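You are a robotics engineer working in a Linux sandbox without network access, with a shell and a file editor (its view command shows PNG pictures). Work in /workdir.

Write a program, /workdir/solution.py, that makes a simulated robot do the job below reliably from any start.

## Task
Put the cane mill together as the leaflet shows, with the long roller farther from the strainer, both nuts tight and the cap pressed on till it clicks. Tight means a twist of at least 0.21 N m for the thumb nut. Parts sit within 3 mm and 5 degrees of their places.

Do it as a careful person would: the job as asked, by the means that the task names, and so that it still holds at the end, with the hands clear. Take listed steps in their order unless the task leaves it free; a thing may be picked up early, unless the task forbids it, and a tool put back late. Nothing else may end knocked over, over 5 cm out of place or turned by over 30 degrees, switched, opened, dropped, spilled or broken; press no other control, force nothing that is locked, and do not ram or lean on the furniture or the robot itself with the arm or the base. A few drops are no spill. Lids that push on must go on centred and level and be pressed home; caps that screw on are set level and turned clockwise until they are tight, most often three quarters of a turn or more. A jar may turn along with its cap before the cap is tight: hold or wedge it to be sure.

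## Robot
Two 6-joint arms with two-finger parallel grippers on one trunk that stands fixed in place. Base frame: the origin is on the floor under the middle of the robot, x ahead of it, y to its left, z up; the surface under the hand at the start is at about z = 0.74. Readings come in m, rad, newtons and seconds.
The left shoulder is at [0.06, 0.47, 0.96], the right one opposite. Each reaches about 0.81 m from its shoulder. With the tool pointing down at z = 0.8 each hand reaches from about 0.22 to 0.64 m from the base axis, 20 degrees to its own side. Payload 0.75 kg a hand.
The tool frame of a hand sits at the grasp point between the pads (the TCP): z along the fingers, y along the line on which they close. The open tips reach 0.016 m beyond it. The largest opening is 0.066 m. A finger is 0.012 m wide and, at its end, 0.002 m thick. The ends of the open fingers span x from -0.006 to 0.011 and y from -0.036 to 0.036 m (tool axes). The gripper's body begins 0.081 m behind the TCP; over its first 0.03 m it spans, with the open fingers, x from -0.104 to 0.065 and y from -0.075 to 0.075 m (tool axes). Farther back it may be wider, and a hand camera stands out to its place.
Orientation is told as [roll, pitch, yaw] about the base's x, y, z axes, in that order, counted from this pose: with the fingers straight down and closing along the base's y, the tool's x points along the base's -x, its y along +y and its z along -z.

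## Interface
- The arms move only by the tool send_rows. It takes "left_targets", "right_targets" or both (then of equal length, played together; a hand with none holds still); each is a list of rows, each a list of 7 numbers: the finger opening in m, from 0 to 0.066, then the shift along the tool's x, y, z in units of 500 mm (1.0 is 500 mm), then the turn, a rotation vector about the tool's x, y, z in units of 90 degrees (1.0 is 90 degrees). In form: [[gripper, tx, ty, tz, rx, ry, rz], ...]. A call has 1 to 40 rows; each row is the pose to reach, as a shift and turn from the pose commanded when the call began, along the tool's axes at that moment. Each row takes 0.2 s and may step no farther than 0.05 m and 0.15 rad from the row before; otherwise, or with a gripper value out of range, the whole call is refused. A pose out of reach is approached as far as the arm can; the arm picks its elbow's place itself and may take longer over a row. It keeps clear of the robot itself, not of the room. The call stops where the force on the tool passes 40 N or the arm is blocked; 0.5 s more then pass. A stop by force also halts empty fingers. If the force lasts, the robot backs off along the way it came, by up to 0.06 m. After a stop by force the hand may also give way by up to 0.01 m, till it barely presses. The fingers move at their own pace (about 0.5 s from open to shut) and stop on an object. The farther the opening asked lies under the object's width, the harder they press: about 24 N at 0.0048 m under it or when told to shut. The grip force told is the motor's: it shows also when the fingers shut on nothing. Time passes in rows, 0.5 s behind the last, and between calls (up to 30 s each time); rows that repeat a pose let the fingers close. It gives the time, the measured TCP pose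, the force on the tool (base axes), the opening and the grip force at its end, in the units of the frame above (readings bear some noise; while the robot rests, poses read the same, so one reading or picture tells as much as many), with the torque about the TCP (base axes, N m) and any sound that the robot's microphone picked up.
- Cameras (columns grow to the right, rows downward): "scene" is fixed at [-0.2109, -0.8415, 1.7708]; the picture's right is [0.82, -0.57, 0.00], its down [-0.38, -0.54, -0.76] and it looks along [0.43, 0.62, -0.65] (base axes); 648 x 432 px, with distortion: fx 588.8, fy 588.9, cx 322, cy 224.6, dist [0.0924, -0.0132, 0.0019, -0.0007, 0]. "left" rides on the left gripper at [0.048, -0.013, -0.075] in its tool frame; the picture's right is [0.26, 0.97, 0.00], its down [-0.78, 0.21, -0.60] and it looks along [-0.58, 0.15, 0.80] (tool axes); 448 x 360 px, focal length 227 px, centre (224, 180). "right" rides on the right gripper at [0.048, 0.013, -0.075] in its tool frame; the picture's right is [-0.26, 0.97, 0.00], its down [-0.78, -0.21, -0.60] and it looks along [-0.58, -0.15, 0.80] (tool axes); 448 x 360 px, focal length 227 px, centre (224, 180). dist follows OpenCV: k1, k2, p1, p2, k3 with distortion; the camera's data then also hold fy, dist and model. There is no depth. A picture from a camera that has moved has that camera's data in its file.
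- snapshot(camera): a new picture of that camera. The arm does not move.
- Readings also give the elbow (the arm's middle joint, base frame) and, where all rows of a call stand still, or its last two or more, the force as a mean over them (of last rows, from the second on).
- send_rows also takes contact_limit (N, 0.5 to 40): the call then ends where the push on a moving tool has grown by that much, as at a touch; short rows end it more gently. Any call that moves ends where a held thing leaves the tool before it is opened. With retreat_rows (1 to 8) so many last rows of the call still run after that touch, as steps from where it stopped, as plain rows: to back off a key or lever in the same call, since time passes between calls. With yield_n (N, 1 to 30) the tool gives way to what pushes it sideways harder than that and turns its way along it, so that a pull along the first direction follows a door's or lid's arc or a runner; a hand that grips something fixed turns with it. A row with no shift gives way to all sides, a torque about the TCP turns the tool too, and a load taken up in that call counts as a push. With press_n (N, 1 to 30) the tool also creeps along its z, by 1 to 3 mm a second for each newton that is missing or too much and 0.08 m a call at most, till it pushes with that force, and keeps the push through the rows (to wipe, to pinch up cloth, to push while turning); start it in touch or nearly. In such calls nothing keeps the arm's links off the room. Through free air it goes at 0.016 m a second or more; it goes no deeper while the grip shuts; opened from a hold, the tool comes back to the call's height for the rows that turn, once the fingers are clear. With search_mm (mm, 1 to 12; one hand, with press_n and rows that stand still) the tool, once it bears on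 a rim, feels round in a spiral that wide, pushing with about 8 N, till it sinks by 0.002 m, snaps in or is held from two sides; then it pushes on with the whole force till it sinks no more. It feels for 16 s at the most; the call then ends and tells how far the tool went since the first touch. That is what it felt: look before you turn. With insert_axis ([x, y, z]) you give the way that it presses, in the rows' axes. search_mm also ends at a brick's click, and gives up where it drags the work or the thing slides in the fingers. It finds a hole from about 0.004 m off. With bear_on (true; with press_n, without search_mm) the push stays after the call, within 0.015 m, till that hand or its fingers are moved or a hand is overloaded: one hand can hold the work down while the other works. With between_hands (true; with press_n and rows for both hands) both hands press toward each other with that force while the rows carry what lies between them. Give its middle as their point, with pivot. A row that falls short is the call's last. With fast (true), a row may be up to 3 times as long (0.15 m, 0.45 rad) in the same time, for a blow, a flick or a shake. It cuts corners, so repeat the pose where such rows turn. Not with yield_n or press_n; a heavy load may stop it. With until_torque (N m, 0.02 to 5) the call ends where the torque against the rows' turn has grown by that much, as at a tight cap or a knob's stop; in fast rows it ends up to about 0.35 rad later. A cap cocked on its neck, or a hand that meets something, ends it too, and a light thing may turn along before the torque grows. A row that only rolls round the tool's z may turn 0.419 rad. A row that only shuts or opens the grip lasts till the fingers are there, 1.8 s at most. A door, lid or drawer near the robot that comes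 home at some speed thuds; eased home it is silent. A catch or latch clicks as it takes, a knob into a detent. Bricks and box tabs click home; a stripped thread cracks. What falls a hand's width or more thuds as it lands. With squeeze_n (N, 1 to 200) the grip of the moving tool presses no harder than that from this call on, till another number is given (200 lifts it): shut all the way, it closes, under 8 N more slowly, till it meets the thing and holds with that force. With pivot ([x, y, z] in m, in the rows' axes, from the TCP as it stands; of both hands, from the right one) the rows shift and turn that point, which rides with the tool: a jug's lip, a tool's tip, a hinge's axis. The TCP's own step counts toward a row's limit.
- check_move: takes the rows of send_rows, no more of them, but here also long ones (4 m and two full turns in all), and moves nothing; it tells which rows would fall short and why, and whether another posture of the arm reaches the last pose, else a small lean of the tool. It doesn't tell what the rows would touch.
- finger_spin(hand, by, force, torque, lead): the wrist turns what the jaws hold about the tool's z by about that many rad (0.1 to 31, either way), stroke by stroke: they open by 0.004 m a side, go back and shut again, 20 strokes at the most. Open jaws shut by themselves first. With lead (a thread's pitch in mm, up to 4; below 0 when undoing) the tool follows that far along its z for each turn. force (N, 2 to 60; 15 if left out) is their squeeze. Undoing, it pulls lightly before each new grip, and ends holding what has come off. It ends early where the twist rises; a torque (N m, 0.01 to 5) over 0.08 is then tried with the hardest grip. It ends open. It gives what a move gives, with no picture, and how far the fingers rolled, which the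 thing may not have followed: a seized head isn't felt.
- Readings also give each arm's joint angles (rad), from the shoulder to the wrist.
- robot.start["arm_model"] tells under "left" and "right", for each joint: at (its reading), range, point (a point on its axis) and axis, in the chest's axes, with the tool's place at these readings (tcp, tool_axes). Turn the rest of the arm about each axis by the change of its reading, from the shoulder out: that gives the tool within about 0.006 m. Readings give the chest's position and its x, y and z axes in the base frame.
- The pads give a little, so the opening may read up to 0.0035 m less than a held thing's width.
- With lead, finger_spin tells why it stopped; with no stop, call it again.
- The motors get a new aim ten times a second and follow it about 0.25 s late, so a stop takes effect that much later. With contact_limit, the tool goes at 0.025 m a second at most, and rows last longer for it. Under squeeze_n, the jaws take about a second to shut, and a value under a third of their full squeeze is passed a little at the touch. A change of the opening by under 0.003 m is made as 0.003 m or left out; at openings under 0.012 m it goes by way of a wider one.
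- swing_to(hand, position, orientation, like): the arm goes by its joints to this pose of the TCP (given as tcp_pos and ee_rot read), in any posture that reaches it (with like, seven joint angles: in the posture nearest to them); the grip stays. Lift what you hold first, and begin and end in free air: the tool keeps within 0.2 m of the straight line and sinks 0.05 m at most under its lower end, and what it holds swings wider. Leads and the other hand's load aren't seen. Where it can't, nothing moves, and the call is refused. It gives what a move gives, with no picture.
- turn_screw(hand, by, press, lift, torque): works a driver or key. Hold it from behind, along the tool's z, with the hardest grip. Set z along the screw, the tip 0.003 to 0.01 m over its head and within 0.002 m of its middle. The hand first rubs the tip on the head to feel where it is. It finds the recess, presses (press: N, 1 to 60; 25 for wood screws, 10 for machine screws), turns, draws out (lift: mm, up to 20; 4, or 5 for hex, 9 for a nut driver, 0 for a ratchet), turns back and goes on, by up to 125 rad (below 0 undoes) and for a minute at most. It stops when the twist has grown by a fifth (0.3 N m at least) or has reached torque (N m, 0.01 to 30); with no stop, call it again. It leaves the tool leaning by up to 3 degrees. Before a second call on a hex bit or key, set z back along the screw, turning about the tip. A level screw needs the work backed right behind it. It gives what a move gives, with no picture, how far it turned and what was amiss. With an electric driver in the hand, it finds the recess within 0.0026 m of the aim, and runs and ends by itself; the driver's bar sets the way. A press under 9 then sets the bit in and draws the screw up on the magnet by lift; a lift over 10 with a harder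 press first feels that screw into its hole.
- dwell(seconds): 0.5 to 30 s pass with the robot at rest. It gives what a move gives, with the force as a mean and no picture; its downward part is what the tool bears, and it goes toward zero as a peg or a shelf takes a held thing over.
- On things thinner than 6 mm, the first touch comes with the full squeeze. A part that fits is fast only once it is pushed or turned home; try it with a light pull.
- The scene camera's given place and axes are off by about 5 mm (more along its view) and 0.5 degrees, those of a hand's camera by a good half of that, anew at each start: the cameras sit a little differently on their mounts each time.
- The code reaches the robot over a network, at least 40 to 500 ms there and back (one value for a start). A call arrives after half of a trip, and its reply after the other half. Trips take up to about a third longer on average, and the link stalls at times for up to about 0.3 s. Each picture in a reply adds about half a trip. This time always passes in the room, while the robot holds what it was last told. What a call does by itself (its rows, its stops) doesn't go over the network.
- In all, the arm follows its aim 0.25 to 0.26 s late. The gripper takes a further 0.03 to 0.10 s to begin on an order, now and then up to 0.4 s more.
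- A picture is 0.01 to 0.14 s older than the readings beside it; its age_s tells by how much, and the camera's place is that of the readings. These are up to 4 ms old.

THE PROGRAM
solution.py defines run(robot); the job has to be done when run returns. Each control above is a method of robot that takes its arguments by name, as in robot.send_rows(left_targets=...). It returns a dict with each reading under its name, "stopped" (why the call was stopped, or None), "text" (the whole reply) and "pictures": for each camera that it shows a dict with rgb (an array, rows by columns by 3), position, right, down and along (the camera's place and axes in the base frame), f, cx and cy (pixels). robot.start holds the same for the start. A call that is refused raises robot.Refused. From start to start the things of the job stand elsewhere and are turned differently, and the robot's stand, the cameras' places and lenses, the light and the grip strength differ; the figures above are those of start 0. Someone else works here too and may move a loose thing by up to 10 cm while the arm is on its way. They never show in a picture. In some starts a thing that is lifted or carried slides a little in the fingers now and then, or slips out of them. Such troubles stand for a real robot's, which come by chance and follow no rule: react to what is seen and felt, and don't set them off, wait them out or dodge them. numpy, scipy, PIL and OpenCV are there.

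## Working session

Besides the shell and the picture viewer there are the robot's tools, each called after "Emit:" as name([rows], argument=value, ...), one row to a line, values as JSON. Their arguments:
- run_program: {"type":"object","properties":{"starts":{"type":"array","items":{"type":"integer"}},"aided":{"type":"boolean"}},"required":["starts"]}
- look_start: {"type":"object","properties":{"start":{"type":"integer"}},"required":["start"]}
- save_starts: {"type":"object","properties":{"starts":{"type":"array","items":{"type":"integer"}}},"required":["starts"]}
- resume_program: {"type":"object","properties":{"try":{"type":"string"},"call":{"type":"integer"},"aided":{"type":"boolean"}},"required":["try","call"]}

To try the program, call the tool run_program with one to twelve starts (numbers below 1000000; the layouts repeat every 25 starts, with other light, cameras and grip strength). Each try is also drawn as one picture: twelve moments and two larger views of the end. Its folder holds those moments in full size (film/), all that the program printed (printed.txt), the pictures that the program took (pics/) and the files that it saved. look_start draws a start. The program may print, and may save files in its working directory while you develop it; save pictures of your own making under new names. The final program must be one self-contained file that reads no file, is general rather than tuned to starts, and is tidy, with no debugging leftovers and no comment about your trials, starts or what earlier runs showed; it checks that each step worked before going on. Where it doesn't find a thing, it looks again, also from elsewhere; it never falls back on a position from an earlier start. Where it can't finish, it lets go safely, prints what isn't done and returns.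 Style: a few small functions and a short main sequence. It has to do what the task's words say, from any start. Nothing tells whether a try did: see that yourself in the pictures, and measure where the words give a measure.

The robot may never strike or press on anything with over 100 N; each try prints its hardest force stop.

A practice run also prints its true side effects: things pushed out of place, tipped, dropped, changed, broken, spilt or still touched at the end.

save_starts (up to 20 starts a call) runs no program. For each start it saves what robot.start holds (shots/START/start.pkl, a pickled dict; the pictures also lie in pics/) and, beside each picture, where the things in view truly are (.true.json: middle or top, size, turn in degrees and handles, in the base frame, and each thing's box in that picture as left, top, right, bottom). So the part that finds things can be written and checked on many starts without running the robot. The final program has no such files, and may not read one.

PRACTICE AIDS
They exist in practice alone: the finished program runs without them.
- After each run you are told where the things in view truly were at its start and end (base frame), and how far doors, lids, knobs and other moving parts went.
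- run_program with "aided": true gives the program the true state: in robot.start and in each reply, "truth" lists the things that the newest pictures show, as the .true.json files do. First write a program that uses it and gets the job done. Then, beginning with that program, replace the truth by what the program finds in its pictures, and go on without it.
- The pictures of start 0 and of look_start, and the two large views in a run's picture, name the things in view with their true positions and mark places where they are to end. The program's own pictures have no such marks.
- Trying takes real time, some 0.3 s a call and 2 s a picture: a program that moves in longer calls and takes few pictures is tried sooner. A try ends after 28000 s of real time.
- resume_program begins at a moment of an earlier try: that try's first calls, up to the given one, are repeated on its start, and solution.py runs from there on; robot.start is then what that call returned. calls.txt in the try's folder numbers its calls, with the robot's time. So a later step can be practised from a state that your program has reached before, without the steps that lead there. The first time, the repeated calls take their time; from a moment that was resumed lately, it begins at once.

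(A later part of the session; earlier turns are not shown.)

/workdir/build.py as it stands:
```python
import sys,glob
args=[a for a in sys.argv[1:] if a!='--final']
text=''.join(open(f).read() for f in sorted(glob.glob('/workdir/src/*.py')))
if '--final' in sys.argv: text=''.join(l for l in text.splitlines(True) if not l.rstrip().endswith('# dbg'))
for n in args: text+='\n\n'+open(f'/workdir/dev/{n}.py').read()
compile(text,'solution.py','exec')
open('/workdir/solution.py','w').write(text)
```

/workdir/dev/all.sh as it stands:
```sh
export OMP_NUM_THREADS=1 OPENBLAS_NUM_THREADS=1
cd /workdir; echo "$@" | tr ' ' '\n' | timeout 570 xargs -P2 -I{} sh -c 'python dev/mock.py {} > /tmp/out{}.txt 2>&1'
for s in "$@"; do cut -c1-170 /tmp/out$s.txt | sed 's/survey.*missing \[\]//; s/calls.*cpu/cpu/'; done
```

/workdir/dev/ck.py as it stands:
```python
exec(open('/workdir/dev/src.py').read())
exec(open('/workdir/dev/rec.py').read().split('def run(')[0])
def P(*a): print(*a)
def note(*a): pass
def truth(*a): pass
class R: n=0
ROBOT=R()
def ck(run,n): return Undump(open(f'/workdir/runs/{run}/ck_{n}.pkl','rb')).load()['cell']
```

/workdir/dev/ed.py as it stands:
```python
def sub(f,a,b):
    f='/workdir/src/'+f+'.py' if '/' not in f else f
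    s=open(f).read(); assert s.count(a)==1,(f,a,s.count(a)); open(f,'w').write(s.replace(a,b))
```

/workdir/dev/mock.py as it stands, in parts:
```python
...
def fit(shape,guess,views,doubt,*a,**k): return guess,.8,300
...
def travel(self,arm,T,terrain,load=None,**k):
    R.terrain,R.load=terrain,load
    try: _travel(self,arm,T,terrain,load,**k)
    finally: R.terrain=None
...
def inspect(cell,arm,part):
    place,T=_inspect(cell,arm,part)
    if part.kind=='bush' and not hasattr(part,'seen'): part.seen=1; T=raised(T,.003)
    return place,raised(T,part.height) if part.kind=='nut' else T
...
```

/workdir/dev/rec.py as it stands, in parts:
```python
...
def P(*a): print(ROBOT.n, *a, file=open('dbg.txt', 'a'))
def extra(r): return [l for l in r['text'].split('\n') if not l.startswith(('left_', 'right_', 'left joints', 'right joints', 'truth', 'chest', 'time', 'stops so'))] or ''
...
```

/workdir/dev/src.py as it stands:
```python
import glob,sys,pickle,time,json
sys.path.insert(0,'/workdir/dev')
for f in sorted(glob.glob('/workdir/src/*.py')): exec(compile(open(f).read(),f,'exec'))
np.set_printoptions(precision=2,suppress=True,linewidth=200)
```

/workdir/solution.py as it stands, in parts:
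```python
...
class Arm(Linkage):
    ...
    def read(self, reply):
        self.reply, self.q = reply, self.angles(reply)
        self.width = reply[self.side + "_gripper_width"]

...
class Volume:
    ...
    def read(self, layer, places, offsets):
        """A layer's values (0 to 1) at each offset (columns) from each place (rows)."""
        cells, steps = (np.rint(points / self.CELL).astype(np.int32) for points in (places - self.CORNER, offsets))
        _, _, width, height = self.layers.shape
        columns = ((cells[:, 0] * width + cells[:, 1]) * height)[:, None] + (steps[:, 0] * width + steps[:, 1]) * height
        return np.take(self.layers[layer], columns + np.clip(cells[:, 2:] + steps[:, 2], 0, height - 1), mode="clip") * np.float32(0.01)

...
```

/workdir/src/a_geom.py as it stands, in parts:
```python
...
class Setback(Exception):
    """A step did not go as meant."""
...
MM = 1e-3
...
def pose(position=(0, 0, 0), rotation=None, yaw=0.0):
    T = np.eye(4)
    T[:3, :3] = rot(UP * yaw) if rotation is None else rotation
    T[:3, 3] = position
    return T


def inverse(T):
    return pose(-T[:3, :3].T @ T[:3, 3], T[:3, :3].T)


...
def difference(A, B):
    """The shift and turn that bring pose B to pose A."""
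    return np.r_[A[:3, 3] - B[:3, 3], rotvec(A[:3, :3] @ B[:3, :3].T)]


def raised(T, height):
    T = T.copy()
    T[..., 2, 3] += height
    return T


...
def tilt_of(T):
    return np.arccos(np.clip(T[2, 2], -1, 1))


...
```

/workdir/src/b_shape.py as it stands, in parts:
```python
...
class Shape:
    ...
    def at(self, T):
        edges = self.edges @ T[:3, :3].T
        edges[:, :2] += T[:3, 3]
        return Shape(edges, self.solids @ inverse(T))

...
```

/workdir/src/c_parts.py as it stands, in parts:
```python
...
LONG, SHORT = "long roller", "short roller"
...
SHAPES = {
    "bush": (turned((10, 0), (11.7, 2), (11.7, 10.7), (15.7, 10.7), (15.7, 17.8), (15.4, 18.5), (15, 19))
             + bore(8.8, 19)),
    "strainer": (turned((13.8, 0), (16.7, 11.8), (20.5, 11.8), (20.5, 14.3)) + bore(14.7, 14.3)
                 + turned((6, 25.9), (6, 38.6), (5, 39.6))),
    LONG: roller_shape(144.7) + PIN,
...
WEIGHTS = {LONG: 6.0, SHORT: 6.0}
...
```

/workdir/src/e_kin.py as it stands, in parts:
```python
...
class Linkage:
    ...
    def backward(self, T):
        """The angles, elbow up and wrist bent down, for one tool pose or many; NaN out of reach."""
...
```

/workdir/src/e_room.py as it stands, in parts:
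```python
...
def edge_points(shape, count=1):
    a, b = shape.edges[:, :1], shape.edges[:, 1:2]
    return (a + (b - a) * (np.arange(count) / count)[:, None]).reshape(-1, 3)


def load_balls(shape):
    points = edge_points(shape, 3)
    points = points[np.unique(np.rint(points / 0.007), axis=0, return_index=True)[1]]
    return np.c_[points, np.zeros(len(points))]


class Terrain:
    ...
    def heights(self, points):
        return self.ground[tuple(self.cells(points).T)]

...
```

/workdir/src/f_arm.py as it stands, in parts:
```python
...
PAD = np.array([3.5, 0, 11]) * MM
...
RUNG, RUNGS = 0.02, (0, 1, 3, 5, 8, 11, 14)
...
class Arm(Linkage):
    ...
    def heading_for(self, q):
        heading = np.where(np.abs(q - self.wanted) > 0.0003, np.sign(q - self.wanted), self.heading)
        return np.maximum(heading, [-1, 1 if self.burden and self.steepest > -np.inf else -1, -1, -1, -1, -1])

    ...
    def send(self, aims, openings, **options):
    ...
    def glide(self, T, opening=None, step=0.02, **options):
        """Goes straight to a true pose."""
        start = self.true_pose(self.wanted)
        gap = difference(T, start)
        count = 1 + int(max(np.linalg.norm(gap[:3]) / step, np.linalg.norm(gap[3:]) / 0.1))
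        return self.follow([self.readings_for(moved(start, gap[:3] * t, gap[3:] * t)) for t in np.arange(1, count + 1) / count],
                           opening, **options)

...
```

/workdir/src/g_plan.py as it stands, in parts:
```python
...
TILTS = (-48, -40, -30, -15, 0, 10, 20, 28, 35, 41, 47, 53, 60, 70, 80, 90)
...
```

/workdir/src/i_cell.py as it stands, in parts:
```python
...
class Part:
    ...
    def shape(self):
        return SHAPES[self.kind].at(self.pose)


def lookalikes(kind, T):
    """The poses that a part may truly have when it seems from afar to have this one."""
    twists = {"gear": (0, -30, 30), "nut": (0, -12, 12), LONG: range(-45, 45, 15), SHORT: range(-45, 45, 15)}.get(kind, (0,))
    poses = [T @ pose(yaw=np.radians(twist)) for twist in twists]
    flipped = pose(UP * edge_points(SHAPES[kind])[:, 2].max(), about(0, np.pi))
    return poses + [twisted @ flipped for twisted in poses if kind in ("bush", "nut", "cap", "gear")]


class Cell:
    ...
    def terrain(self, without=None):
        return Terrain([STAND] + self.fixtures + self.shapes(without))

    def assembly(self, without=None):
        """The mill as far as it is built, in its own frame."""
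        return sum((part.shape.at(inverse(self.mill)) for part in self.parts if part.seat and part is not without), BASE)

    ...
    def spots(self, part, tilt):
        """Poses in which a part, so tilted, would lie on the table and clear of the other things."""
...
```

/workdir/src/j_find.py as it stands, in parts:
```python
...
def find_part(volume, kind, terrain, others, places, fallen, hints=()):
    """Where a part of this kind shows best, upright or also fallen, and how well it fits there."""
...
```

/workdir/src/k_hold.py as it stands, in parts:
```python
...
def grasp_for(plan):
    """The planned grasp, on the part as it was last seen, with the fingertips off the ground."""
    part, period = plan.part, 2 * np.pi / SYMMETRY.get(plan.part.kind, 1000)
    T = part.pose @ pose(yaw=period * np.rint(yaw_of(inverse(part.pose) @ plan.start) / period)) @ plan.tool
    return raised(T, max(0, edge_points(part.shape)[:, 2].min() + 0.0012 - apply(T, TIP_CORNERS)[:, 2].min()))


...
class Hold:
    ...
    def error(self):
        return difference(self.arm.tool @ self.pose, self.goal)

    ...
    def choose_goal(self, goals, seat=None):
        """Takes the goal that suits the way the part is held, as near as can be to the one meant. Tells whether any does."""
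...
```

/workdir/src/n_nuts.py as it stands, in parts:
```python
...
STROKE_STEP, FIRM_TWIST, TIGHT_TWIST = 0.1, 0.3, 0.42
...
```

```bash
cd /workdir && cp -r src dev/src_039 && cat > /tmp/e.py <<'E'
import sys; sys.path.insert(0,'/workdir/dev')
from ed import sub
sub('c_parts','WEIGHTS = {LONG: 6.0, SHORT: 6.0}','ROLLERS, WEIGHTS = (LONG, SHORT), {LONG: 6.0, SHORT: 6.0, "bridge": 2.6}')
sub('j_find','if kind in WEIGHTS else','if kind in ROLLERS else')
sub('l_survey','kind not in WEIGHTS','kind not in ROLLERS')
# resting plausibility
sub('e_room','''    def stamp(self, heights, shape):''','''    def bears(self, shape):
        """How well a shape's place agrees with its resting on the terrain: 1 is well."""
        points = load_balls(shape)[:, :3]
        gaps = points[:, 2] - self.heights(points)
        return 1 / (1 + (max(gaps.min() - 0.002, -np.percentile(gaps, 8) - 0.002, 0) / 0.004) ** 2)

    def stamp(self, heights, shape):''')
sub('j_find','''        found *= min(1, count / 60)
''','''        found *= min(1, count / 60) * (1 if sway == HINT_SWAY else terrain.bears(shape.at(T @ inverse(middle))))
''')
sub('j_find','[(0.3, T, 0.03) for T in hints]','[(0.3, T, HINT_SWAY) for T in hints]')
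sub('j_find','def find_part(','HINT_SWAY = 0.03\n\n\ndef find_part(')
sub('i_cell','''def lookalikes(kind, T):''','''def lookalikes(kind, T, tumbled=False):''')
sub('i_cell','''for twisted in poses if kind in ("bush", "nut", "cap", "gear")]''','''for twisted in poses if tumbled and kind in ("bush", "nut", "cap", "gear")]''')
sub('i_cell','''self.setbacks, self.dice = 0, np.random.default_rng(0)''','''self.setbacks, self.dice, self.tumbled = 0, np.random.default_rng(0), set()''')
sub('i_cell','''    def missing(self):''','''    def lose(self, part):
        """Forgets a part that has fallen from the fingers or from its seat, and may lie any way up."""
        self.parts.remove(part)
        self.tumbled.add(part.kind)

    def missing(self):''')
sub('i_cell','''        sway = 0.008 if abs(np.cos(tilt_of(part.pose))) > 0.995 else 0.08
''','''        sway, terrain = 0.008 if abs(np.cos(tilt_of(part.pose))) > 0.995 else 0.08, self.terrain(part)
''')
sub('i_cell','''search=search, reaches=(6, 4, 3, 2)) for guess in guesses), key=lambda result: result[1])''','''search=search, reaches=(6, 4, 3, 2)) for guess in guesses),
                          key=lambda result: result[1] * terrain.bears(SHAPES[part.kind].at(result[0])) ** 0.5
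                          * (1 + 0.04 * result[0][:3, 2] @ part.pose[:3, 2]))''')
sub('i_cell','''        T, found, _ = fit(self.assembly(without), guess, [view],''','''        T, found, count = fit(self.assembly(without), guess, [view],''')
sub('i_cell','''        if found < 0.3 and doubt > 0.5:
            raise Setback("the mill is not where it was")
        return T''','''        if found < 0.25 and count > 150 and doubt > 0.5:
            raise Setback("the mill is not where it was")
        return T if found > 0.25 and count > 40 else guess''')
sub('k_hold','lookalikes(part.kind, part.pose), 0.01, 30)','lookalikes(part.kind, part.pose, part.kind in cell.tumbled), 0.01, 30)')
sub('k_hold','''        return None
    arm.glide(raised(grasp_for(plan), 0.012)''','''        cell.setbacks += 0.25
        return None
    arm.glide(raised(grasp_for(plan), 0.012)''')
sub('k_hold','''        """Sets the part down on one of these spots, or else wherever there is room, upright if it can."""''','''        """Sets the part down on one of these spots, or else wherever there is room, upright if it can, or where it was taken."""''')
sub('k_hold','''        choices = itertools.chain([spots], (self.cell.spots(self.part, tilt) for tilt in np.radians([0, 90, 180])))
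        if not any(len(goals) and self.choose_goal(goals) for goals in choices):
            raise Setback(f"there is no room to put the {self.part.kind} down")
''','''        choices = (spots, self.cell.spots(self.part, 0), self.part.pose[None], self.cell.spots(self.part, np.pi / 2))
        if not any(len(goals) and self.choose_goal(goals) for goals in choices):
            self.goal = self.part.pose
''')
sub('k_hold','''            self.cell.parts.remove(self.part)
            look_about''','''            self.cell.lose(self.part)
            look_about''')
sub('o_main','''        cell.parts.remove(cell.hold.part)''','''        cell.lose(cell.hold.part)''')
sub('m_steps','''for T in lookalikes(part.kind, place) if T[2, 2] > 0]''','''for T in lookalikes(part.kind, place)]''')
sub('m_steps','''        cell.parts.remove(part)
        raise Setback(f"the {part.kind} is not in its seat")''','''        cell.lose(part)
        raise Setback(f"the {part.kind} is not in its seat")''')
sub('m_steps','np.radians(TILTS[3:11])','np.radians([20, 28, 33, 38, 43, 48])')
sub('m_steps','- 0.4 * tilt - 0.1 * np.abs(q[:, 3])','- 0.8 * np.abs(tilt - 0.5) - 0.1 * np.abs(q[:, 3])')
sub('m_steps','''    for count, force in enumerate((13, 14, 16, 18, 20, 22, 0)):
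        place, T = inspect(cell, arm, part)
        flat = (T - place)[2, 3] < 0.0013 + 0.0003 * count and tilt_of(inverse(place) @ T) < 0.04 + 0.007 * count
''','''    for count, force in enumerate(PRESSES[part.kind][3] + (0,)):
        place, T = inspect(cell, arm, part)
        flat = count and (T - place)[2, 3] < 0.0026 + 0.0003 * count and tilt_of(inverse(place) @ T) < 0.026 + 0.007 * count
''')
sub('m_steps','''# What is pressed home: the height of its top, the fingers' opening and their sways (mm).
PRESSES = {"bush": (19, 21, (9, -2, 6)), "cap": (16.5, 3, ())}''','''# What is pressed home: the height of its top, the fingers' opening and their sways (mm), and the forces to try (N).
PRESSES = {"bush": (19, 21, (9, -2, 6), (13, 14, 16, 18)), "cap": (16.5, 3, (), (13, 16, 19, 22, 25))}''')
sub('m_steps','''    top, opening, _ = PRESSES.get(part.kind, (edge_points(SHAPES[part.kind])[:, 2].max() / MM, 30, ()))''','''    top, opening, *_ = PRESSES.get(part.kind, (edge_points(SHAPES[part.kind])[:, 2].max() / MM, 30))''')
sub('m_steps','(top, opening, sways), axes = PRESSES[kind]','(top, opening, sways, _), axes = PRESSES[kind]')
sub('m_steps','''            truth(hold.part, hold.goal)  # dbg
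            if hold.sink''','''            truth(hold.part, hold.goal)  # dbg
            if np.linalg.norm(hold.error[:2]) > 0.012 or np.linalg.norm(hold.error[3:5]) > 0.25:
                break
            if hold.sink''')
# reach
sub('e_kin','''    def backward(self, T):
        """The angles, elbow up and wrist bent down, for one tool pose or many; NaN out of reach."""''','''    def backward(self, T, stretch=0.0):
        """The angles, elbow up and wrist bent down, for one tool pose or many; NaN if out of reach by more than the stretch."""''')
sub('e_kin','''        bend, offset = np.arccos(np.where(abs(cosine) < 1, cosine, np.nan)), np.arctan2(self.upper[0], self.upper[2])''','''        bend = np.arccos(np.where(span < upper + self.fore + stretch, np.clip(cosine, -1, 1), np.nan))
        offset = np.arctan2(self.upper[0], self.upper[2])''')
sub('e_kin','''        q = self.backward(T)
        if np.isnan(q).any():''','''        q = self.backward(T, 0.01)
        if np.isnan(q).any():''')
sub('f_arm','''        if self.reply["stopped"]:
            P('STOPPED', self.reply["stopped"])  # dbg
            self.heading, self.wanted, self.aim = np.zeros(6), self.q, self.q
        return self.reply["stopped"]
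''','''        stopped = self.reply["stopped"] or ("the arm fell short" if "out of reach" in self.reply["text"] else None)
        if stopped:
            P('STOPPED', stopped, extra(self.reply))  # dbg
            self.heading, self.wanted, self.aim = np.zeros(6), self.q, self.q
        return stopped
''')
sub('f_arm','''            if self.send(batch, [opening] * len(batch), **options):
                raise Setback(self.reply["stopped"])''','''            if stopped := self.send(batch, [opening] * len(batch), **options):
                raise Setback(stopped)''')
sub('f_arm','''        for q in path:
            self.heading = self.heading_for(q)''','''        for q in path:
            q = q + max(LEAST_BEND - q[2], 0) * np.array([0, -0.5, 1, 0, -0.5, 0])
            self.heading = self.heading_for(q)''')
sub('f_arm','RUNG, RUNGS = 0.02, (0, 1, 3, 5, 8, 11, 14)','RUNG, RUNGS, LEAST_BEND = 0.02, (0, 1, 3, 5, 8, 11, 14), 0.28')
sub('l_survey','''        cell.travel(arm, T, terrain, rungs=RUNGS)
        shots''','''        with contextlib.suppress(Setback):
            cell.travel(arm, T, terrain, rungs=RUNGS)
        shots''')
sub('a_geom','import copy','import contextlib\nimport copy')
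# relay worth
sub('g_plan','''            return plan._replace(score=0.4 * plan.score * min(1, 0.1 + plan.ease))''','''            spot = np.abs(spots - plan.goal).sum((1, 2)).argmin()
            return plan._replace(score=max(0.75 * min(first[spot], onward[spot], plan.score), 0.02 * plan.score))''')
# nuts
sub('n_nuts','''        if abs(height - nut.height) > 0.0025:
            nut.height = max(height - 0.0015, 0)''','''        if abs(height + 0.0013 - nut.height) > 0.003:
            nut.height = max(height, 0)''')
sub('n_nuts','''        for _ in range(3):
            if np.linalg.norm(difference(self.arm.tool @ pose(PAD)''','''        for _ in range(5):
            if np.linalg.norm(difference(self.arm.tool @ pose(PAD)''')
sub('n_nuts','''        while twists[-1] < TIGHT_TWIST and np.sum(twists[-14:] > FIRM_TWIST) < 6 and self.nut.height > -0.002:''','''        while not is_tight(twists) and self.nut.height > -0.002:''')
sub('n_nuts','''class Tightening:''','''def is_tight(twists):
    """Whether the twists read so far (N m) end high, over what friction in the joints makes them read anyway."""
    risen = twists - max(np.median(twists), 0.06)
    return twists[-1] > TIGHT_TWIST or np.all(risen[-3:] > 0.25) or np.sum(twists[-14:] > FIRM_TWIST) >= 6


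class Tightening:''')
E
python /tmp/e.py && grep -n "stretch\|backward(told" src/*.py | cut -c1-140; sh dev/all.sh 0 2 9 21 24 11
```

```text
src/e_kin.py:48:        implied = self.backward(told)
src/e_kin.py:61:    def backward(self, T, stretch=0.0):
src/e_kin.py:62:        """The angles, elbow up and wrist bent down, for one tool pose or many; NaN if out of reach by more than the stretch
src/e_kin.py:66:        bend = np.arccos(np.where(span < upper + self.fore + stretch, np.clip(cosine, -1, 1), np.nan))
## 0  sim 1710 cpu 41 MB 256
   ===== nut right RELAY score 0.17 w 30.0 from [600.9  -9.4 738.1] tilts [44, 44] t 184
## 2  sim 1774 cpu 56 MB 256
   ===== short roller right RELAY score 0.61 w 15.6 from [640.1 -35.8 741. ] tilts [48, 48] t 458
## 9  sim 1726 cpu 41 MB 256
   ===== bridge left RELAY score 0.75 w 33.0 from [453. 323. 740.] tilts [0, 0] t 612
## 21  sim 1835 cpu 53 MB 256
   !! limit [-0.8  0.8  0.8  0.2  2.2  0.3] @guide left seat scor
   ===== bridge left RELAY score 0.67 w 48.0 from [567.7 404.5 736.5] tilts [0, 0] t 624
## 24  sim 1852 cpu 56 MB 257
   ===== long roller left RELAY score 0.20 w 47.5 from [540.8 178.1 755.8] tilts [11, 80] t 510
   ===== bridge left RELAY score 0.23 w 33.0 from [680.3 122.8 740.6] tilts [47, 47] t 680
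   !! close 3.7 20 34 @bridge left RELAY sc
## 11  sim 1973 cpu 73 MB 258
   ===== long roller left RELAY score 0.70 w 47.5 from [554.9 110.5 752.6] tilts [44, 15] t 240
   ===== bridge left RELAY score 0.79 w 48.0 from [486.3 312.6 740.2] tilts [0, 0] t 652
   ===== nut left RELAY score 0.76 w 30.0 from [409.9 310.3 738.7] tilts [0, 0] t 1429
```

```bash
cd /workdir && rm -f dev/stop && python build.py rec world aid x21 && python -c "import ast;ast.parse(open('solution.py').read())"
```

```text
(no output)
```

Emit:
run_program(starts=[1,3,7,8,10,14,15,16,17,20,22,24], aided=true)

```text
start 1: the program ran to its end; ended at 2654 s after 1070 calls; force stops 0; side effects: none; picture: runs/041_start1/film.png
truly, at the start (base frame, m): bronze bush middle [0.405, -0.154, 0.75], turned -21.0 degrees; bronze bush middle [0.348, 0.16, 0.75], turned -15.0 degrees; bronze bush middle [0.349, -0.108, 0.75], turned -161.0 degrees; bronze bush middle [0.349, -0.165, 0.75], turned -8.0 degrees; juice strainer middle [0.337, -0.023, 0.76], turned -158.0 degrees; feed guide middle [0.355, 0.055, 0.78], turned 176.0 degrees; long roller middle [0.412, 0.306, 0.818], turned -33.0 degrees; mill gear middle [0.662, -0.142, 0.751], turned 153.0 degrees; short roller middle [0.634, 0.138, 0.804], turned -169.0 degrees; mill gear middle [0.659, -0.27, 0.751], turned 125.0 degrees; mill bridge middle [0.421, 0.437, 0.745], turned 162.0 degrees; mill crank middle [0.331, -0.307, 0.769], turned -68.0 degrees; thumb nut middle [0.408, 0.224, 0.748], turned 14.0 degrees; thumb nut middle [0.581, -0.351, 0.748], turned -102.0 degrees; shaft cap middle [0.525, -0.296, 0.748], turned 61.0 degrees; cane mill base middle [0.502, 0.0, 0.82], turned -90.0 degrees
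truly, at the end (base frame, m): bronze bush middle [0.52, -0.027, 0.885], turned -97.0 degrees; bronze bush middle [0.52, 0.028, 0.885], turned -110.0 degrees; juice strainer middle [0.474, -0.072, 0.792], turned 153.0 degrees; feed guide middle [0.471, -0.001, 0.824], turned -90.0 degrees; long roller middle [0.52, 0.028, 0.868], turned 56.0 degrees; mill gear middle [0.662, -0.142, 0.751], turned 153.0 degrees; short roller middle [0.52, -0.027, 0.854], turned -116.0 degrees; mill gear middle [0.659, -0.27, 0.751], turned 125.0 degrees; mill bridge middle [0.52, 0.0, 0.881], turned -90.0 degrees; mill crank middle [0.331, -0.307, 0.769], turned -68.0 degrees; thumb nut middle [0.519, -0.092, 0.895], turned -53.0 degrees; thumb nut middle [0.52, 0.092, 0.895], turned 104.0 degrees; shaft cap middle [0.525, -0.296, 0.748], turned 61.0 degrees
bush: the bush is not where it was
nut: the nut is not in its seat
nut: the nut is not in its seat
nut: the nut is not in its seat
nut: the nut is not tight yet
nut: the nut is not tight yet
nut: the nut is not tight yet
FAILED 10 nut
calls 1070 real s 3638 cpu 110

start 3: the program ran to its end; ended at 1223 s after 464 calls; force stops 0; side effects: none; picture: runs/041_start3/film.png
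truly, at the start (base frame, m): bronze bush middle [0.309, -0.106, 0.75], turned -4.0 degrees; bronze bush middle [0.313, 0.203, 0.75], turned 179.0 degrees; bronze bush middle [0.454, -0.206, 0.75], turned 18.0 degrees; bronze bush middle [0.366, -0.332, 0.75], turned 105.0 degrees; juice strainer middle [0.632, -0.038, 0.76], turned -81.0 degrees; feed guide middle [0.334, 0.021, 0.78], turned 117.0 degrees; long roller middle [0.688, 0.222, 0.818], turned -78.0 degrees; mill gear middle [0.636, -0.383, 0.751], turned 107.0 degrees; short roller middle [0.405, 0.386, 0.804], turned 83.0 degrees; mill gear middle [0.331, -0.202, 0.751], turned 69.0 degrees; mill bridge middle [0.393, 0.193, 0.745], turned -95.0 degrees; mill crank middle [0.53, -0.297, 0.769], turned 90.0 degrees; thumb nut middle [0.3, 0.346, 0.748], turned -176.0 degrees; thumb nut middle [0.314, -0.297, 0.748], turned -171.0 degrees; shaft cap middle [0.584, -0.481, 0.748], turned -50.0 degrees; cane mill base middle [0.502, -0.05, 0.82], turned -90.0 degrees
truly, at the end (base frame, m): bronze bush middle [0.52, -0.023, 0.797], turned -122.0 degrees; bronze bush middle [0.313, 0.203, 0.75], turned 179.0 degrees; bronze bush middle [0.454, -0.206, 0.75], turned 18.0 degrees; juice strainer middle [0.474, -0.121, 0.792], turned 172.0 degrees; feed guide middle [0.334, 0.021, 0.78], turned 117.0 degrees; long roller middle [0.57, 0.371, 0.818], turned -58.0 degrees; mill gear middle [0.636, -0.383, 0.751], turned 107.0 degrees; short roller middle [0.52, -0.077, 0.854], turned -59.0 degrees; mill gear middle [0.331, -0.202, 0.751], turned 69.0 degrees; mill bridge middle [0.393, 0.193, 0.745], turned -95.0 degrees; mill crank middle [0.53, -0.297, 0.769], turned 90.0 degrees; thumb nut middle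 [0.3, 0.346, 0.748], turned -176.0 degrees; thumb nut middle [0.314, -0.297, 0.748], turned -171.0 degrees; shaft cap middle [0.584, -0.481, 0.748], turned -50.0 degrees
bush: stopped in row 6 (right hand): the held thing left the tool; the commanded pose is now the measured one
long roller: the arm fell short
long roller: stopped in row 4 (left hand): the arm was blocked; the commanded pose is now the measured one
long roller: stopped in row 5 (left hand): the arm was blocked; the commanded pose is now the measured one
long roller: the arm fell short
long roller: stopped in row 4 (left hand): the arm was blocked; the commanded pose is now the measured one
FAILED 4 long roller
withdrawing: stopped in row 6 (left hand): the arm was blocked; the commanded pose is now the measured one
withdrawing: the arm fell short
calls 464 real s 1052 cpu 97

start 7: the program ran to its end; ended at 3101 s after 1233 calls; force stops 0; side effects: none; picture: runs/041_start7/film.png
truly, at the start (base frame, m): bronze bush middle [0.301, 0.194, 0.75], turned 173.0 degrees; bronze bush middle [0.307, 0.342, 0.75], turned 157.0 degrees; bronze bush middle [0.277, -0.068, 0.75], turned 99.0 degrees; bronze bush middle [0.277, -0.371, 0.75], turned -152.0 degrees; juice strainer middle [0.293, -0.233, 0.76], turned 74.0 degrees; feed guide middle [0.288, -0.163, 0.78], turned -4.0 degrees; long roller middle [0.698, 0.253, 0.818], turned 2.0 degrees; mill gear middle [0.447, -0.253, 0.751], turned 80.0 degrees; short roller middle [0.426, 0.169, 0.804], turned -165.0 degrees; mill gear middle [0.621, -0.384, 0.751], turned 88.0 degrees; mill bridge middle [0.498, 0.42, 0.745], turned 35.0 degrees; mill crank middle [0.339, -0.433, 0.769], turned 179.0 degrees; thumb nut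 middle [0.358, 0.237, 0.748], turned -139.0 degrees; thumb nut middle [0.614, -0.133, 0.748], turned 156.0 degrees; shaft cap middle [0.497, -0.348, 0.748], turned -99.0 degrees; cane mill base middle [0.452, -0.05, 0.82], turned -90.0 degrees
truly, at the end (base frame, m): juice strainer middle [0.424, -0.121, 0.792], turned 75.0 degrees; feed guide middle [0.421, -0.05, 0.824], turned -89.0 degrees; long roller middle [0.47, -0.023, 0.868], turned -73.0 degrees; mill gear middle [0.469, -0.077, 0.907], turned 118.0 degrees; short roller middle [0.469, -0.077, 0.854], turned -62.0 degrees; mill gear middle [0.47, -0.023, 0.908], turned 106.0 degrees; mill bridge middle [0.469, -0.05, 0.881], turned 90.0 degrees; mill crank middle [0.418, -0.038, 0.945], turned -163.0 degrees; thumb nut middle [0.47, 0.042, 0.895], turned 101.0 degrees; thumb nut middle [0.47, -0.142, 0.895], turned 148.0 degrees; shaft cap middle [0.47, -0.023, 0.944], turned 162.0 degrees
crank: the crank is not where it was
crank: the crank is nowhere to be seen
cap: the cap is not where it was
cap: the cap does not go home
cap: the cap does not go home
cap: the cap does not go home
cap: the cap does not go home
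FAILED 14 cap
calls 1233 real s 4018 cpu 132

start 8: the program ran to its end; ended at 3687 s after 1387 calls; force stops 0; side effects: none; picture: runs/041_start8/film.png
truly, at the start (base frame, m): bronze bush middle [0.539, 0.136, 0.75], turned 56.0 degrees; bronze bush middle [0.652, 0.265, 0.75], turned -165.0 degrees; bronze bush middle [0.369, -0.074, 0.75], turned -7.0 degrees; bronze bush middle [0.367, -0.138, 0.75], turned 176.0 degrees; juice strainer middle [0.209, 0.054, 0.76], turned 114.0 degrees; feed guide middle [0.306, 0.502, 0.78], turned -28.0 degrees; long roller middle [0.562, 0.213, 0.818], turned 30.0 degrees; mill gear middle [0.371, -0.263, 0.751], turned 121.0 degrees; short roller middle [0.283, 0.399, 0.804], turned 162.0 degrees; mill gear middle [0.494, -0.295, 0.751], turned -170.0 degrees; mill bridge middle [0.514, 0.546, 0.745], turned 178.0 degrees; mill crank middle [0.251, -0.226, 0.769], turned 79.0 degrees; thumb nut middle [0.396, 0.277, 0.748], turned 77.0 degrees; thumb nut middle [0.477, -0.196, 0.748], turned -71.0 degrees; shaft cap middle [0.433, -0.074, 0.748], turned -168.0 degrees; cane mill base middle [0.402, 0.1, 0.82], turned -90.0 degrees
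truly, at the end (base frame, m): juice strainer middle [0.373, 0.027, 0.792], turned -43.0 degrees; feed guide middle [0.37, 0.1, 0.824], turned -91.0 degrees; long roller middle [0.419, 0.127, 0.868], turned 118.0 degrees; mill gear middle [0.419, 0.073, 0.907], turned 48.0 degrees; short roller middle [0.419, 0.073, 0.854], turned 139.0 degrees; mill gear middle [0.419, 0.127, 0.908], turned 119.0 degrees; mill bridge middle [0.419, 0.101, 0.881], turned -90.0 degrees; mill crank middle [0.372, 0.102, 0.945], turned -152.0 degrees; thumb nut middle [0.419, 0.008, 0.895], turned 6.0 degrees; shaft cap middle [0.419, 0.127, 0.944], turned 113.0 degrees; roller holder middle [0.48, 0.375, 0.752], turned -90.0 degrees
strainer: the arm fell short
strainer: the arm fell short
nut: the arm fell short
nut: the nut is not where it was
cap: the cap does not go home
cap: the cap does not go home
cap: the cap does not go home
cap: the cap does not go home
cap: the cap does not go home
FAILED 14 cap
calls 1387 real s 4371 cpu 165

start 10: the program ran to its end; ended at 3620 s after 1187 calls; force stops 0; side effects: none; picture: runs/041_start10/film.png
truly, at the start (base frame, m): bronze bush middle [0.312, 0.246, 0.75], turned 20.0 degrees; bronze bush middle [0.395, 0.506, 0.75], turned -145.0 degrees; bronze bush middle [0.575, -0.236, 0.75], turned 63.0 degrees; bronze bush middle [0.355, -0.265, 0.75], turned -57.0 degrees; juice strainer middle [0.339, -0.197, 0.76], turned -43.0 degrees; feed guide middle [0.298, 0.424, 0.78], turned 161.0 degrees; long roller middle [0.277, 0.139, 0.818], turned 66.0 degrees; mill gear middle [0.571, -0.141, 0.751], turned 42.0 degrees; short roller middle [0.456, 0.367, 0.804], turned 48.0 degrees; mill gear middle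 [0.547, -0.324, 0.751], turned 17.0 degrees; mill bridge middle [0.413, 0.319, 0.745], turned -82.0 degrees; mill crank middle [0.416, -0.202, 0.769], turned -82.0 degrees; thumb nut middle [0.304, 0.339, 0.748], turned -175.0 degrees; thumb nut middle [0.465, -0.305, 0.748], turned -70.0 degrees; shaft cap middle [0.583, -0.058, 0.748], turned -54.0 degrees; cane mill base middle [0.452, 0.05, 0.82], turned -90.0 degrees
truly, at the end (base frame, m): juice strainer middle [0.424, -0.024, 0.792], turned 11.0 degrees; feed guide middle [0.42, 0.05, 0.824], turned -91.0 degrees; long roller middle [0.47, 0.077, 0.868], turned 12.0 degrees; mill gear middle [0.47, 0.022, 0.907], turned 9.0 degrees; short roller middle [0.469, 0.022, 0.854], turned 102.0 degrees; mill gear middle [0.47, 0.077, 0.907], turned 10.0 degrees; mill bridge middle [0.469, 0.05, 0.881], turned -90.0 degrees; mill crank middle [0.413, 0.066, 0.946], turned -167.0 degrees; thumb nut middle [0.47, 0.142, 0.895], turned 115.0 degrees; thumb nut middle [0.47, -0.042, 0.895], turned -165.0 degrees; shaft cap middle [0.583, -0.058, 0.748], turned -54.0 degrees; roller holder middle [0.53, 0.325, 0.752], turned -90.0 degrees
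long roller: the long roller does not go down
crank: the crank sits too high
crank: stopped in row 6 (left hand): the held thing left the tool; the commanded pose is now the measured one
crank: the crank is not where it was
crank: the crank is nowhere to be seen
crank: the crank is nowhere to be seen
FAILED 13 crank
calls 1187 real s 4344 cpu 190

start 14: the program ran to its end; ended at 3468 s after 1285 calls; force stops 0; side effects: none; picture: runs/041_start14/film.png
truly, at the start (base frame, m): bronze bush middle [0.324, 0.243, 0.75], turned -165.0 degrees; bronze bush middle [0.345, 0.421, 0.75], turned -160.0 degrees; bronze bush middle [0.342, -0.189, 0.75], turned -154.0 degrees; bronze bush middle [0.379, -0.43, 0.75], turned -45.0 degrees; juice strainer middle [0.328, -0.1, 0.76], turned -62.0 degrees; feed guide middle [0.368, -0.015, 0.78], turned 54.0 degrees; long roller middle [0.335, 0.334, 0.818], turned 67.0 degrees; mill gear middle [0.379, -0.278, 0.751], turned -87.0 degrees; short roller middle [0.482, 0.248, 0.804], turned 25.0 degrees; mill gear middle [0.505, -0.376, 0.751], turned 118.0 degrees; mill bridge middle [0.384, 0.165, 0.745], turned 5.0 degrees; mill crank middle [0.509, -0.228, 0.769], turned -7.0 degrees; thumb nut middle [0.462, 0.468, 0.748], turned 8.0 degrees; thumb nut middle [0.503, -0.166, 0.748], turned 108.0 degrees; shaft cap middle [0.335, -0.364, 0.748], turned -69.0 degrees; roller holder middle [0.58, 0.275, 0.752], turned -90.0 degrees
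truly, at the end (base frame, m): juice strainer middle [0.474, -0.073, 0.792], turned -34.0 degrees; feed guide middle [0.471, 0.0, 0.824], turned -89.0 degrees; long roller middle [0.52, 0.027, 0.868], turned 119.0 degrees; mill gear middle [0.52, 0.028, 0.907], turned 34.0 degrees; short roller middle [0.52, -0.027, 0.854], turned 92.0 degrees; mill gear middle [0.519, -0.027, 0.907], turned 6.0 degrees; mill bridge middle [0.519, 0.0, 0.881], turned -90.0 degrees; mill crank middle [0.494, 0.077, 0.949], turned 119.0 degrees; thumb nut middle [0.52, 0.092, 0.895], turned -53.0 degrees; thumb nut middle [0.52, -0.092, 0.895], turned 116.0 degrees; shaft cap middle [0.335, -0.364, 0.748], turned -69.0 degrees
gear: the gear does not go in
gear: a pose is out of reach
gear: stopped in row 7 (right hand): the arm was blocked; the commanded pose is now the measured one
crank: the crank does not go in
crank: the crank sits too high
crank: the crank is not in the fingers
crank: the crank is nowhere to be seen
crank: the crank is nowhere to be seen
FAILED 13 crank
calls 1285 real s 4689 cpu 181

start 15: the program ran to its end; ended at 3277 s after 1177 calls; force stops 0; side effects: none; picture: runs/041_start15/film.png
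truly, at the start (base frame, m): bronze bush middle [0.621, 0.199, 0.75], turned 164.0 degrees; bronze bush middle [0.287, 0.09, 0.75], turned 8.0 degrees; bronze bush middle [0.332, 0.158, 0.75], turned 45.0 degrees; bronze bush middle [0.628, -0.252, 0.75], turned -49.0 degrees; juice strainer middle [0.315, -0.113, 0.76], turned 51.0 degrees; feed guide middle [0.295, 0.033, 0.78], turned 11.0 degrees; long roller middle [0.339, 0.268, 0.818], turned 135.0 degrees; mill gear middle [0.497, -0.223, 0.751], turned -39.0 degrees; short roller middle [0.602, 0.034, 0.804], turned 77.0 degrees; mill gear middle [0.589, -0.433, 0.751], turned 85.0 degrees; mill bridge middle [0.441, 0.221, 0.745], turned -95.0 degrees; mill crank middle [0.415, -0.362, 0.769], turned 114.0 degrees; thumb nut middle [0.267, 0.327, 0.748], turned 68.0 degrees; thumb nut middle [0.291, -0.318, 0.748], turned -58.0 degrees; shaft cap middle [0.316, -0.401, 0.748], turned 161.0 degrees; cane mill base middle [0.452, -0.05, 0.82], turned -90.0 degrees
truly, at the end (base frame, m): bronze bush middle [0.469, -0.078, 0.885], turned 163.0 degrees; bronze bush middle [0.469, -0.024, 0.886], turned -10.0 degrees; juice strainer middle [0.424, -0.121, 0.792], turned 49.0 degrees; feed guide middle [0.42, -0.05, 0.824], turned -90.0 degrees; long roller middle [0.47, -0.024, 0.868], turned -120.0 degrees; mill gear middle [0.469, -0.024, 0.908], turned -122.0 degrees; short roller middle [0.469, -0.077, 0.854], turned 112.0 degrees; mill gear middle [0.469, -0.077, 0.907], turned 110.0 degrees; mill bridge middle [0.469, -0.051, 0.881], turned 90.0 degrees; thumb nut middle [0.47, 0.042, 0.895], turned -58.0 degrees
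gear: stopped in row 6 (right hand): the held thing left the tool; the commanded pose is now the measured one
cap: the cap does not go home
cap: the cap does not go home
cap: the cap does not go home
cap: the cap does not go home
cap: the cap does not go home
FAILED 14 cap
calls 1177 real s 4781 cpu 83

start 16: the program ran to its end; ended at 2893 s after 947 calls; force stops 0; side effects: none; picture: runs/041_start16/film.png
truly, at the start (base frame, m): bronze bush middle [0.273, 0.077, 0.75], turned -9.0 degrees; bronze bush middle [0.283, 0.363, 0.75], turned -113.0 degrees; bronze bush middle [0.248, 0.023, 0.75], turned -74.0 degrees; bronze bush middle [0.566, 0.15, 0.75], turned -172.0 degrees; juice strainer middle [0.562, 0.287, 0.76], turned -109.0 degrees; feed guide middle [0.21, 0.211, 0.78], turned -91.0 degrees; long roller middle [0.654, 0.345, 0.818], turned -62.0 degrees; mill gear middle [0.558, -0.017, 0.751], turned 57.0 degrees; short roller middle [0.647, 0.505, 0.804], turned -40.0 degrees; mill gear middle [0.308, -0.226, 0.751], turned -19.0 degrees; mill bridge middle [0.372, 0.464, 0.745], turned -103.0 degrees; mill crank middle [0.413, -0.035, 0.769], turned 148.0 degrees; thumb nut middle [0.226, 0.378, 0.748], turned -107.0 degrees; thumb nut middle [0.534, -0.19, 0.748], turned 135.0 degrees; shaft cap middle [0.245, -0.091, 0.748], turned 75.0 degrees; cane mill base middle [0.402, 0.2, 0.82], turned -90.0 degrees
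truly, at the end (base frame, m): bronze bush middle [0.29, 0.406, 0.755], turned -3.0 degrees; bronze bush middle [0.421, 0.227, 0.885], turned 66.0 degrees; juice strainer middle [0.375, 0.127, 0.792], turned 170.0 degrees; feed guide middle [0.371, 0.201, 0.824], turned -90.0 degrees; long roller middle [0.42, 0.227, 0.868], turned 175.0 degrees; mill gear middle [0.558, -0.017, 0.751], turned 57.0 degrees; short roller middle [0.421, 0.173, 0.854], turned 174.0 degrees; mill gear middle [0.308, -0.226, 0.751], turned -19.0 degrees; mill bridge middle [0.421, 0.2, 0.881], turned -90.0 degrees; mill crank middle [0.413, -0.035, 0.769], turned 148.0 degrees; thumb nut middle [0.226, 0.378, 0.748], turned -107.0 degrees; thumb nut middle [0.534, -0.19, 0.748], turned 135.0 degrees; shaft cap middle [0.245, -0.091, 0.748], turned 75.0 degrees; roller holder middle [0.48, 0.475, 0.752], turned -90.0 degrees; cane mill base middle [0.402, 0.2, 0.82], turned -90.0 degrees
bush: the bush is not where it was
bush: stopped in row 5 (left hand): the held thing left the tool; the commanded pose is now the measured one
bush: the bush is nowhere to be seen
bush: the bush is nowhere to be seen
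bush: the bush is not where it was
bush: the bush is nowhere to be seen
FAILED 8 bush
calls 947 real s 2253 cpu 213

start 17: the program ran to its end; ended at 2883 s after 1182 calls; force stops 0; side effects: none; picture: runs/041_start17/film.png
truly, at the start (base frame, m): bronze bush middle [0.223, 0.165, 0.75], turned 46.0 degrees; bronze bush middle [0.446, -0.156, 0.75], turned 173.0 degrees; bronze bush middle [0.247, -0.204, 0.75], turned 28.0 degrees; juice strainer middle [0.301, 0.163, 0.76], turned -13.0 degrees; feed guide middle [0.264, 0.074, 0.78], turned 177.0 degrees; long roller middle [0.538, -0.028, 0.818], turned 69.0 degrees; mill gear middle [0.561, -0.251, 0.751], turned 33.0 degrees; short roller middle [0.287, 0.252, 0.804], turned 143.0 degrees; mill gear middle [0.422, -0.392, 0.751], turned -39.0 degrees; mill bridge middle [0.374, 0.248, 0.745], turned -85.0 degrees; mill crank middle [0.373, -0.224, 0.769], turned 163.0 degrees; thumb nut middle [0.35, 0.402, 0.748], turned 24.0 degrees; thumb nut middle [0.578, -0.103, 0.748], turned -120.0 degrees; shaft cap middle [0.251, -0.334, 0.748], turned -105.0 degrees; cane mill base middle [0.402, 0.0, 0.82], turned -90.0 degrees; roller holder middle [0.48, 0.275, 0.752], turned -90.0 degrees
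truly, at the end (base frame, m): bronze bush middle [0.419, 0.026, 0.886], turned 125.0 degrees; bronze bush middle [0.419, -0.027, 0.885], turned -92.0 degrees; juice strainer middle [0.375, -0.073, 0.792], turned -55.0 degrees; feed guide middle [0.371, 0.0, 0.824], turned -89.0 degrees; long roller middle [0.419, 0.027, 0.868], turned 29.0 degrees; short roller middle [0.419, -0.027, 0.854], turned -103.0 degrees; mill bridge middle [0.419, 0.0, 0.881], turned 90.0 degrees; mill crank middle [0.372, 0.0, 0.944], turned -151.0 degrees; thumb nut middle [0.42, 0.092, 0.895], turned -59.0 degrees; thumb nut middle [0.42, -0.092, 0.895], turned -124.0 degrees; shaft cap middle [0.419, 0.026, 0.944], turned -172.0 degrees; roller holder middle [0.48, 0.275, 0.752], turned -90.0 degrees
strainer: the strainer is not where it was
cap: the cap does not go home
cap: the cap does not go home
cap: the cap does not go home
cap: the cap does not go home
cap: the cap does not go home
FAILED 14 cap
calls 1182 real s 3898 cpu 90

start 20: the program ran to its end; ended at 3139 s after 1046 calls; force stops 0; side effects: none; picture: runs/041_start20/film.png
truly, at the start (base frame, m): bronze bush middle [0.345, 0.463, 0.75], turned 133.0 degrees; bronze bush middle [0.316, 0.066, 0.75], turned -137.0 degrees; bronze bush middle [0.351, -0.108, 0.75], turned 140.0 degrees; bronze bush middle [0.455, -0.171, 0.75], turned 66.0 degrees; juice strainer middle [0.348, -0.223, 0.76], turned -47.0 degrees; feed guide middle [0.666, 0.076, 0.78], turned -90.0 degrees; long roller middle [0.545, 0.483, 0.818], turned -145.0 degrees; mill gear middle [0.56, -0.361, 0.751], turned 30.0 degrees; short roller middle [0.342, 0.148, 0.804], turned -172.0 degrees; mill gear middle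 [0.426, -0.323, 0.751], turned -95.0 degrees; mill bridge middle [0.485, 0.304, 0.745], turned -99.0 degrees; mill crank middle [0.566, -0.243, 0.769], turned 1.0 degrees; thumb nut middle [0.4, 0.286, 0.748], turned 147.0 degrees; thumb nut middle [0.648, -0.129, 0.748], turned 46.0 degrees; shaft cap middle [0.393, 0.013, 0.748], turned 82.0 degrees; roller holder middle [0.58, 0.325, 0.752], turned -90.0 degrees
truly, at the end (base frame, m): bronze bush middle [0.519, 0.078, 0.796], turned 30.0 degrees; bronze bush middle [0.52, 0.023, 0.797], turned 29.0 degrees; bronze bush middle [0.52, 0.077, 0.886], turned 170.0 degrees; bronze bush middle [0.52, 0.024, 0.887], turned -1.0 degrees; juice strainer middle [0.474, -0.021, 0.792], turned 45.0 degrees; feed guide middle [0.471, 0.05, 0.824], turned -89.0 degrees; long roller middle [0.52, 0.077, 0.868], turned 79.0 degrees; mill gear middle [0.56, -0.361, 0.751], turned 30.0 degrees; short roller middle [0.52, 0.024, 0.854], turned -49.0 degrees; mill gear middle [0.426, -0.323, 0.751], turned -95.0 degrees; mill bridge middle [0.52, 0.05, 0.881], turned 90.0 degrees; mill crank middle [0.566, -0.243, 0.769], turned 1.0 degrees; thumb nut middle [0.413, 0.271, 0.754], turned -1.0 degrees; thumb nut middle [0.404, -0.138, 0.754], turned -164.0 degrees; shaft cap middle [0.393, 0.013, 0.748], turned 82.0 degrees; roller holder middle [0.58, 0.325, 0.752], turned -90.0 degrees
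bush: stopped in row 4 (left hand): the arm was blocked; the commanded pose is now the measured one
nut: the nut is not where it was
nut: the nut is not where it was
nut: the nut is not where it was
nut: the nut is not where it was
FAILED 9 nut
calls 1046 real s 2485 cpu 232

start 22: the program ran to its end; ended at 3814 s after 1368 calls; force stops 0; side effects: none; picture: runs/041_start22/film.png
truly, at the start (base frame, m): bronze bush middle [0.352, 0.15, 0.75], turned -125.0 degrees; bronze bush middle [0.402, 0.281, 0.75], turned 65.0 degrees; bronze bush middle [0.334, -0.127, 0.75], turned -134.0 degrees; bronze bush middle [0.502, -0.162, 0.75], turned -176.0 degrees; juice strainer middle [0.339, 0.063, 0.76], turned -15.0 degrees; feed guide middle [0.447, -0.103, 0.78], turned -8.0 degrees; long roller middle [0.664, 0.36, 0.818], turned 38.0 degrees; mill gear middle [0.643, -0.116, 0.751], turned 180.0 degrees; short roller middle [0.632, 0.164, 0.804], turned 68.0 degrees; mill gear middle [0.511, -0.279, 0.751], turned 92.0 degrees; mill bridge middle [0.488, 0.329, 0.745], turned -90.0 degrees; mill crank middle [0.389, -0.216, 0.769], turned -88.0 degrees; thumb nut middle [0.344, 0.45, 0.748], turned 51.0 degrees; thumb nut middle [0.419, -0.374, 0.748], turned 24.0 degrees; shaft cap middle [0.668, -0.279, 0.748], turned -3.0 degrees; cane mill base middle [0.502, 0.05, 0.82], turned -90.0 degrees
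truly, at the end (base frame, m): juice strainer middle [0.475, -0.023, 0.792], turned -39.0 degrees; feed guide middle [0.471, 0.05, 0.824], turned -90.0 degrees; long roller middle [0.519, 0.077, 0.868], turned -25.0 degrees; mill gear middle [0.52, 0.023, 0.907], turned 15.0 degrees; short roller middle [0.521, 0.023, 0.854], turned 14.0 degrees; mill gear middle [0.519, 0.077, 0.907], turned 66.0 degrees; mill bridge middle [0.521, 0.05, 0.881], turned -90.0 degrees; mill crank middle [0.497, 0.027, 0.948], turned -115.0 degrees; thumb nut middle [0.52, 0.142, 0.895], turned -82.0 degrees; thumb nut middle [0.521, -0.042, 0.895], turned -126.0 degrees; shaft cap middle [0.668, -0.279, 0.748], turned -3.0 degrees; roller holder middle [0.58, 0.325, 0.752], turned -90.0 degrees
long roller: stopped in row 7 (left hand): the arm was blocked; the commanded pose is now the measured one
long roller: stopped in row 4 (left hand): the arm was blocked; the commanded pose is now the measured one
long roller: stopped in row 7 (left hand): the arm was blocked; the commanded pose is now the measured one
bush: the bush is not where it was
gear: a pose is out of reach
gear: the gear is not in its seat
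gear: stopped in row 6 (left hand): the held thing left the tool; the commanded pose is now the measured one
gear: the gear is not in its seat
crank: the crank sits too high
crank: the crank is not where it was
crank: no crank is within reach
crank: no crank is within reach
crank: no crank is within reach
FAILED 13 crank
calls 1368 real s 5120 cpu 210

start 24: the program ran to its end; ended at 942 s after 355 calls; force stops 0; side effects: none; picture: runs/041_start24/film.png
truly, at the start (base frame, m): bronze bush middle [0.469, 0.152, 0.75], turned 174.0 degrees; bronze bush middle [0.439, 0.244, 0.75], turned 104.0 degrees; bronze bush middle [0.467, -0.397, 0.75], turned -139.0 degrees; bronze bush middle [0.338, -0.34, 0.75], turned 21.0 degrees; juice strainer middle [0.647, -0.1, 0.76], turned 149.0 degrees; feed guide middle [0.45, 0.366, 0.78], turned -89.0 degrees; long roller middle [0.546, 0.103, 0.783], turned -77.0 degrees; mill gear middle [0.578, -0.363, 0.751], turned 10.0 degrees; short roller middle [0.317, 0.271, 0.804], turned 56.0 degrees; mill gear middle [0.342, -0.438, 0.751], turned -159.0 degrees; mill bridge middle [0.682, 0.119, 0.745], turned -108.0 degrees; mill crank middle [0.486, -0.274, 0.769], turned 115.0 degrees; thumb nut middle [0.367, -0.01, 0.748], turned 110.0 degrees; thumb nut middle [0.342, -0.128, 0.748], turned -35.0 degrees; shaft cap middle [0.673, -0.386, 0.748], turned -159.0 degrees; cane mill base middle [0.502, -0.05, 0.82], turned -90.0 degrees
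truly, at the end (base frame, m): bronze bush middle [0.439, 0.244, 0.75], turned 104.0 degrees; juice strainer middle [0.474, -0.123, 0.792], turned 60.0 degrees; feed guide middle [0.471, -0.049, 0.824], turned -90.0 degrees; long roller middle [0.521, -0.022, 0.868], turned 132.0 degrees; mill gear middle [0.578, -0.363, 0.751], turned 10.0 degrees; short roller middle [0.52, -0.078, 0.854], turned -65.0 degrees; mill gear middle [0.342, -0.438, 0.751], turned -159.0 degrees; mill bridge middle [0.682, 0.119, 0.745], turned -108.0 degrees; mill crank middle [0.486, -0.274, 0.769], turned 115.0 degrees; thumb nut middle [0.367, -0.01, 0.748], turned 110.0 degrees; thumb nut middle [0.342, -0.128, 0.748], turned -35.0 degrees; shaft cap middle [0.673, -0.386, 0.748], turned -159.0 degrees; roller holder middle [0.544, 0.277, 0.752], turned -87.0 degrees
bridge: stopped in row 20 (left hand): the arm was blocked; the commanded pose is now the measured one
bridge: stopped in row 8 (left hand): the arm was blocked; the commanded pose is now the measured one
bridge: stopped in row 7 (left hand): the arm was blocked; the commanded pose is now the measured one
bridge: stopped in row 8 (left hand): the arm was blocked; the commanded pose is now the measured one
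bridge: stopped in row 8 (left hand): the arm was blocked; the commanded pose is now the measured one
FAILED 6 bridge
calls 355 real s 878 cpu 82
```

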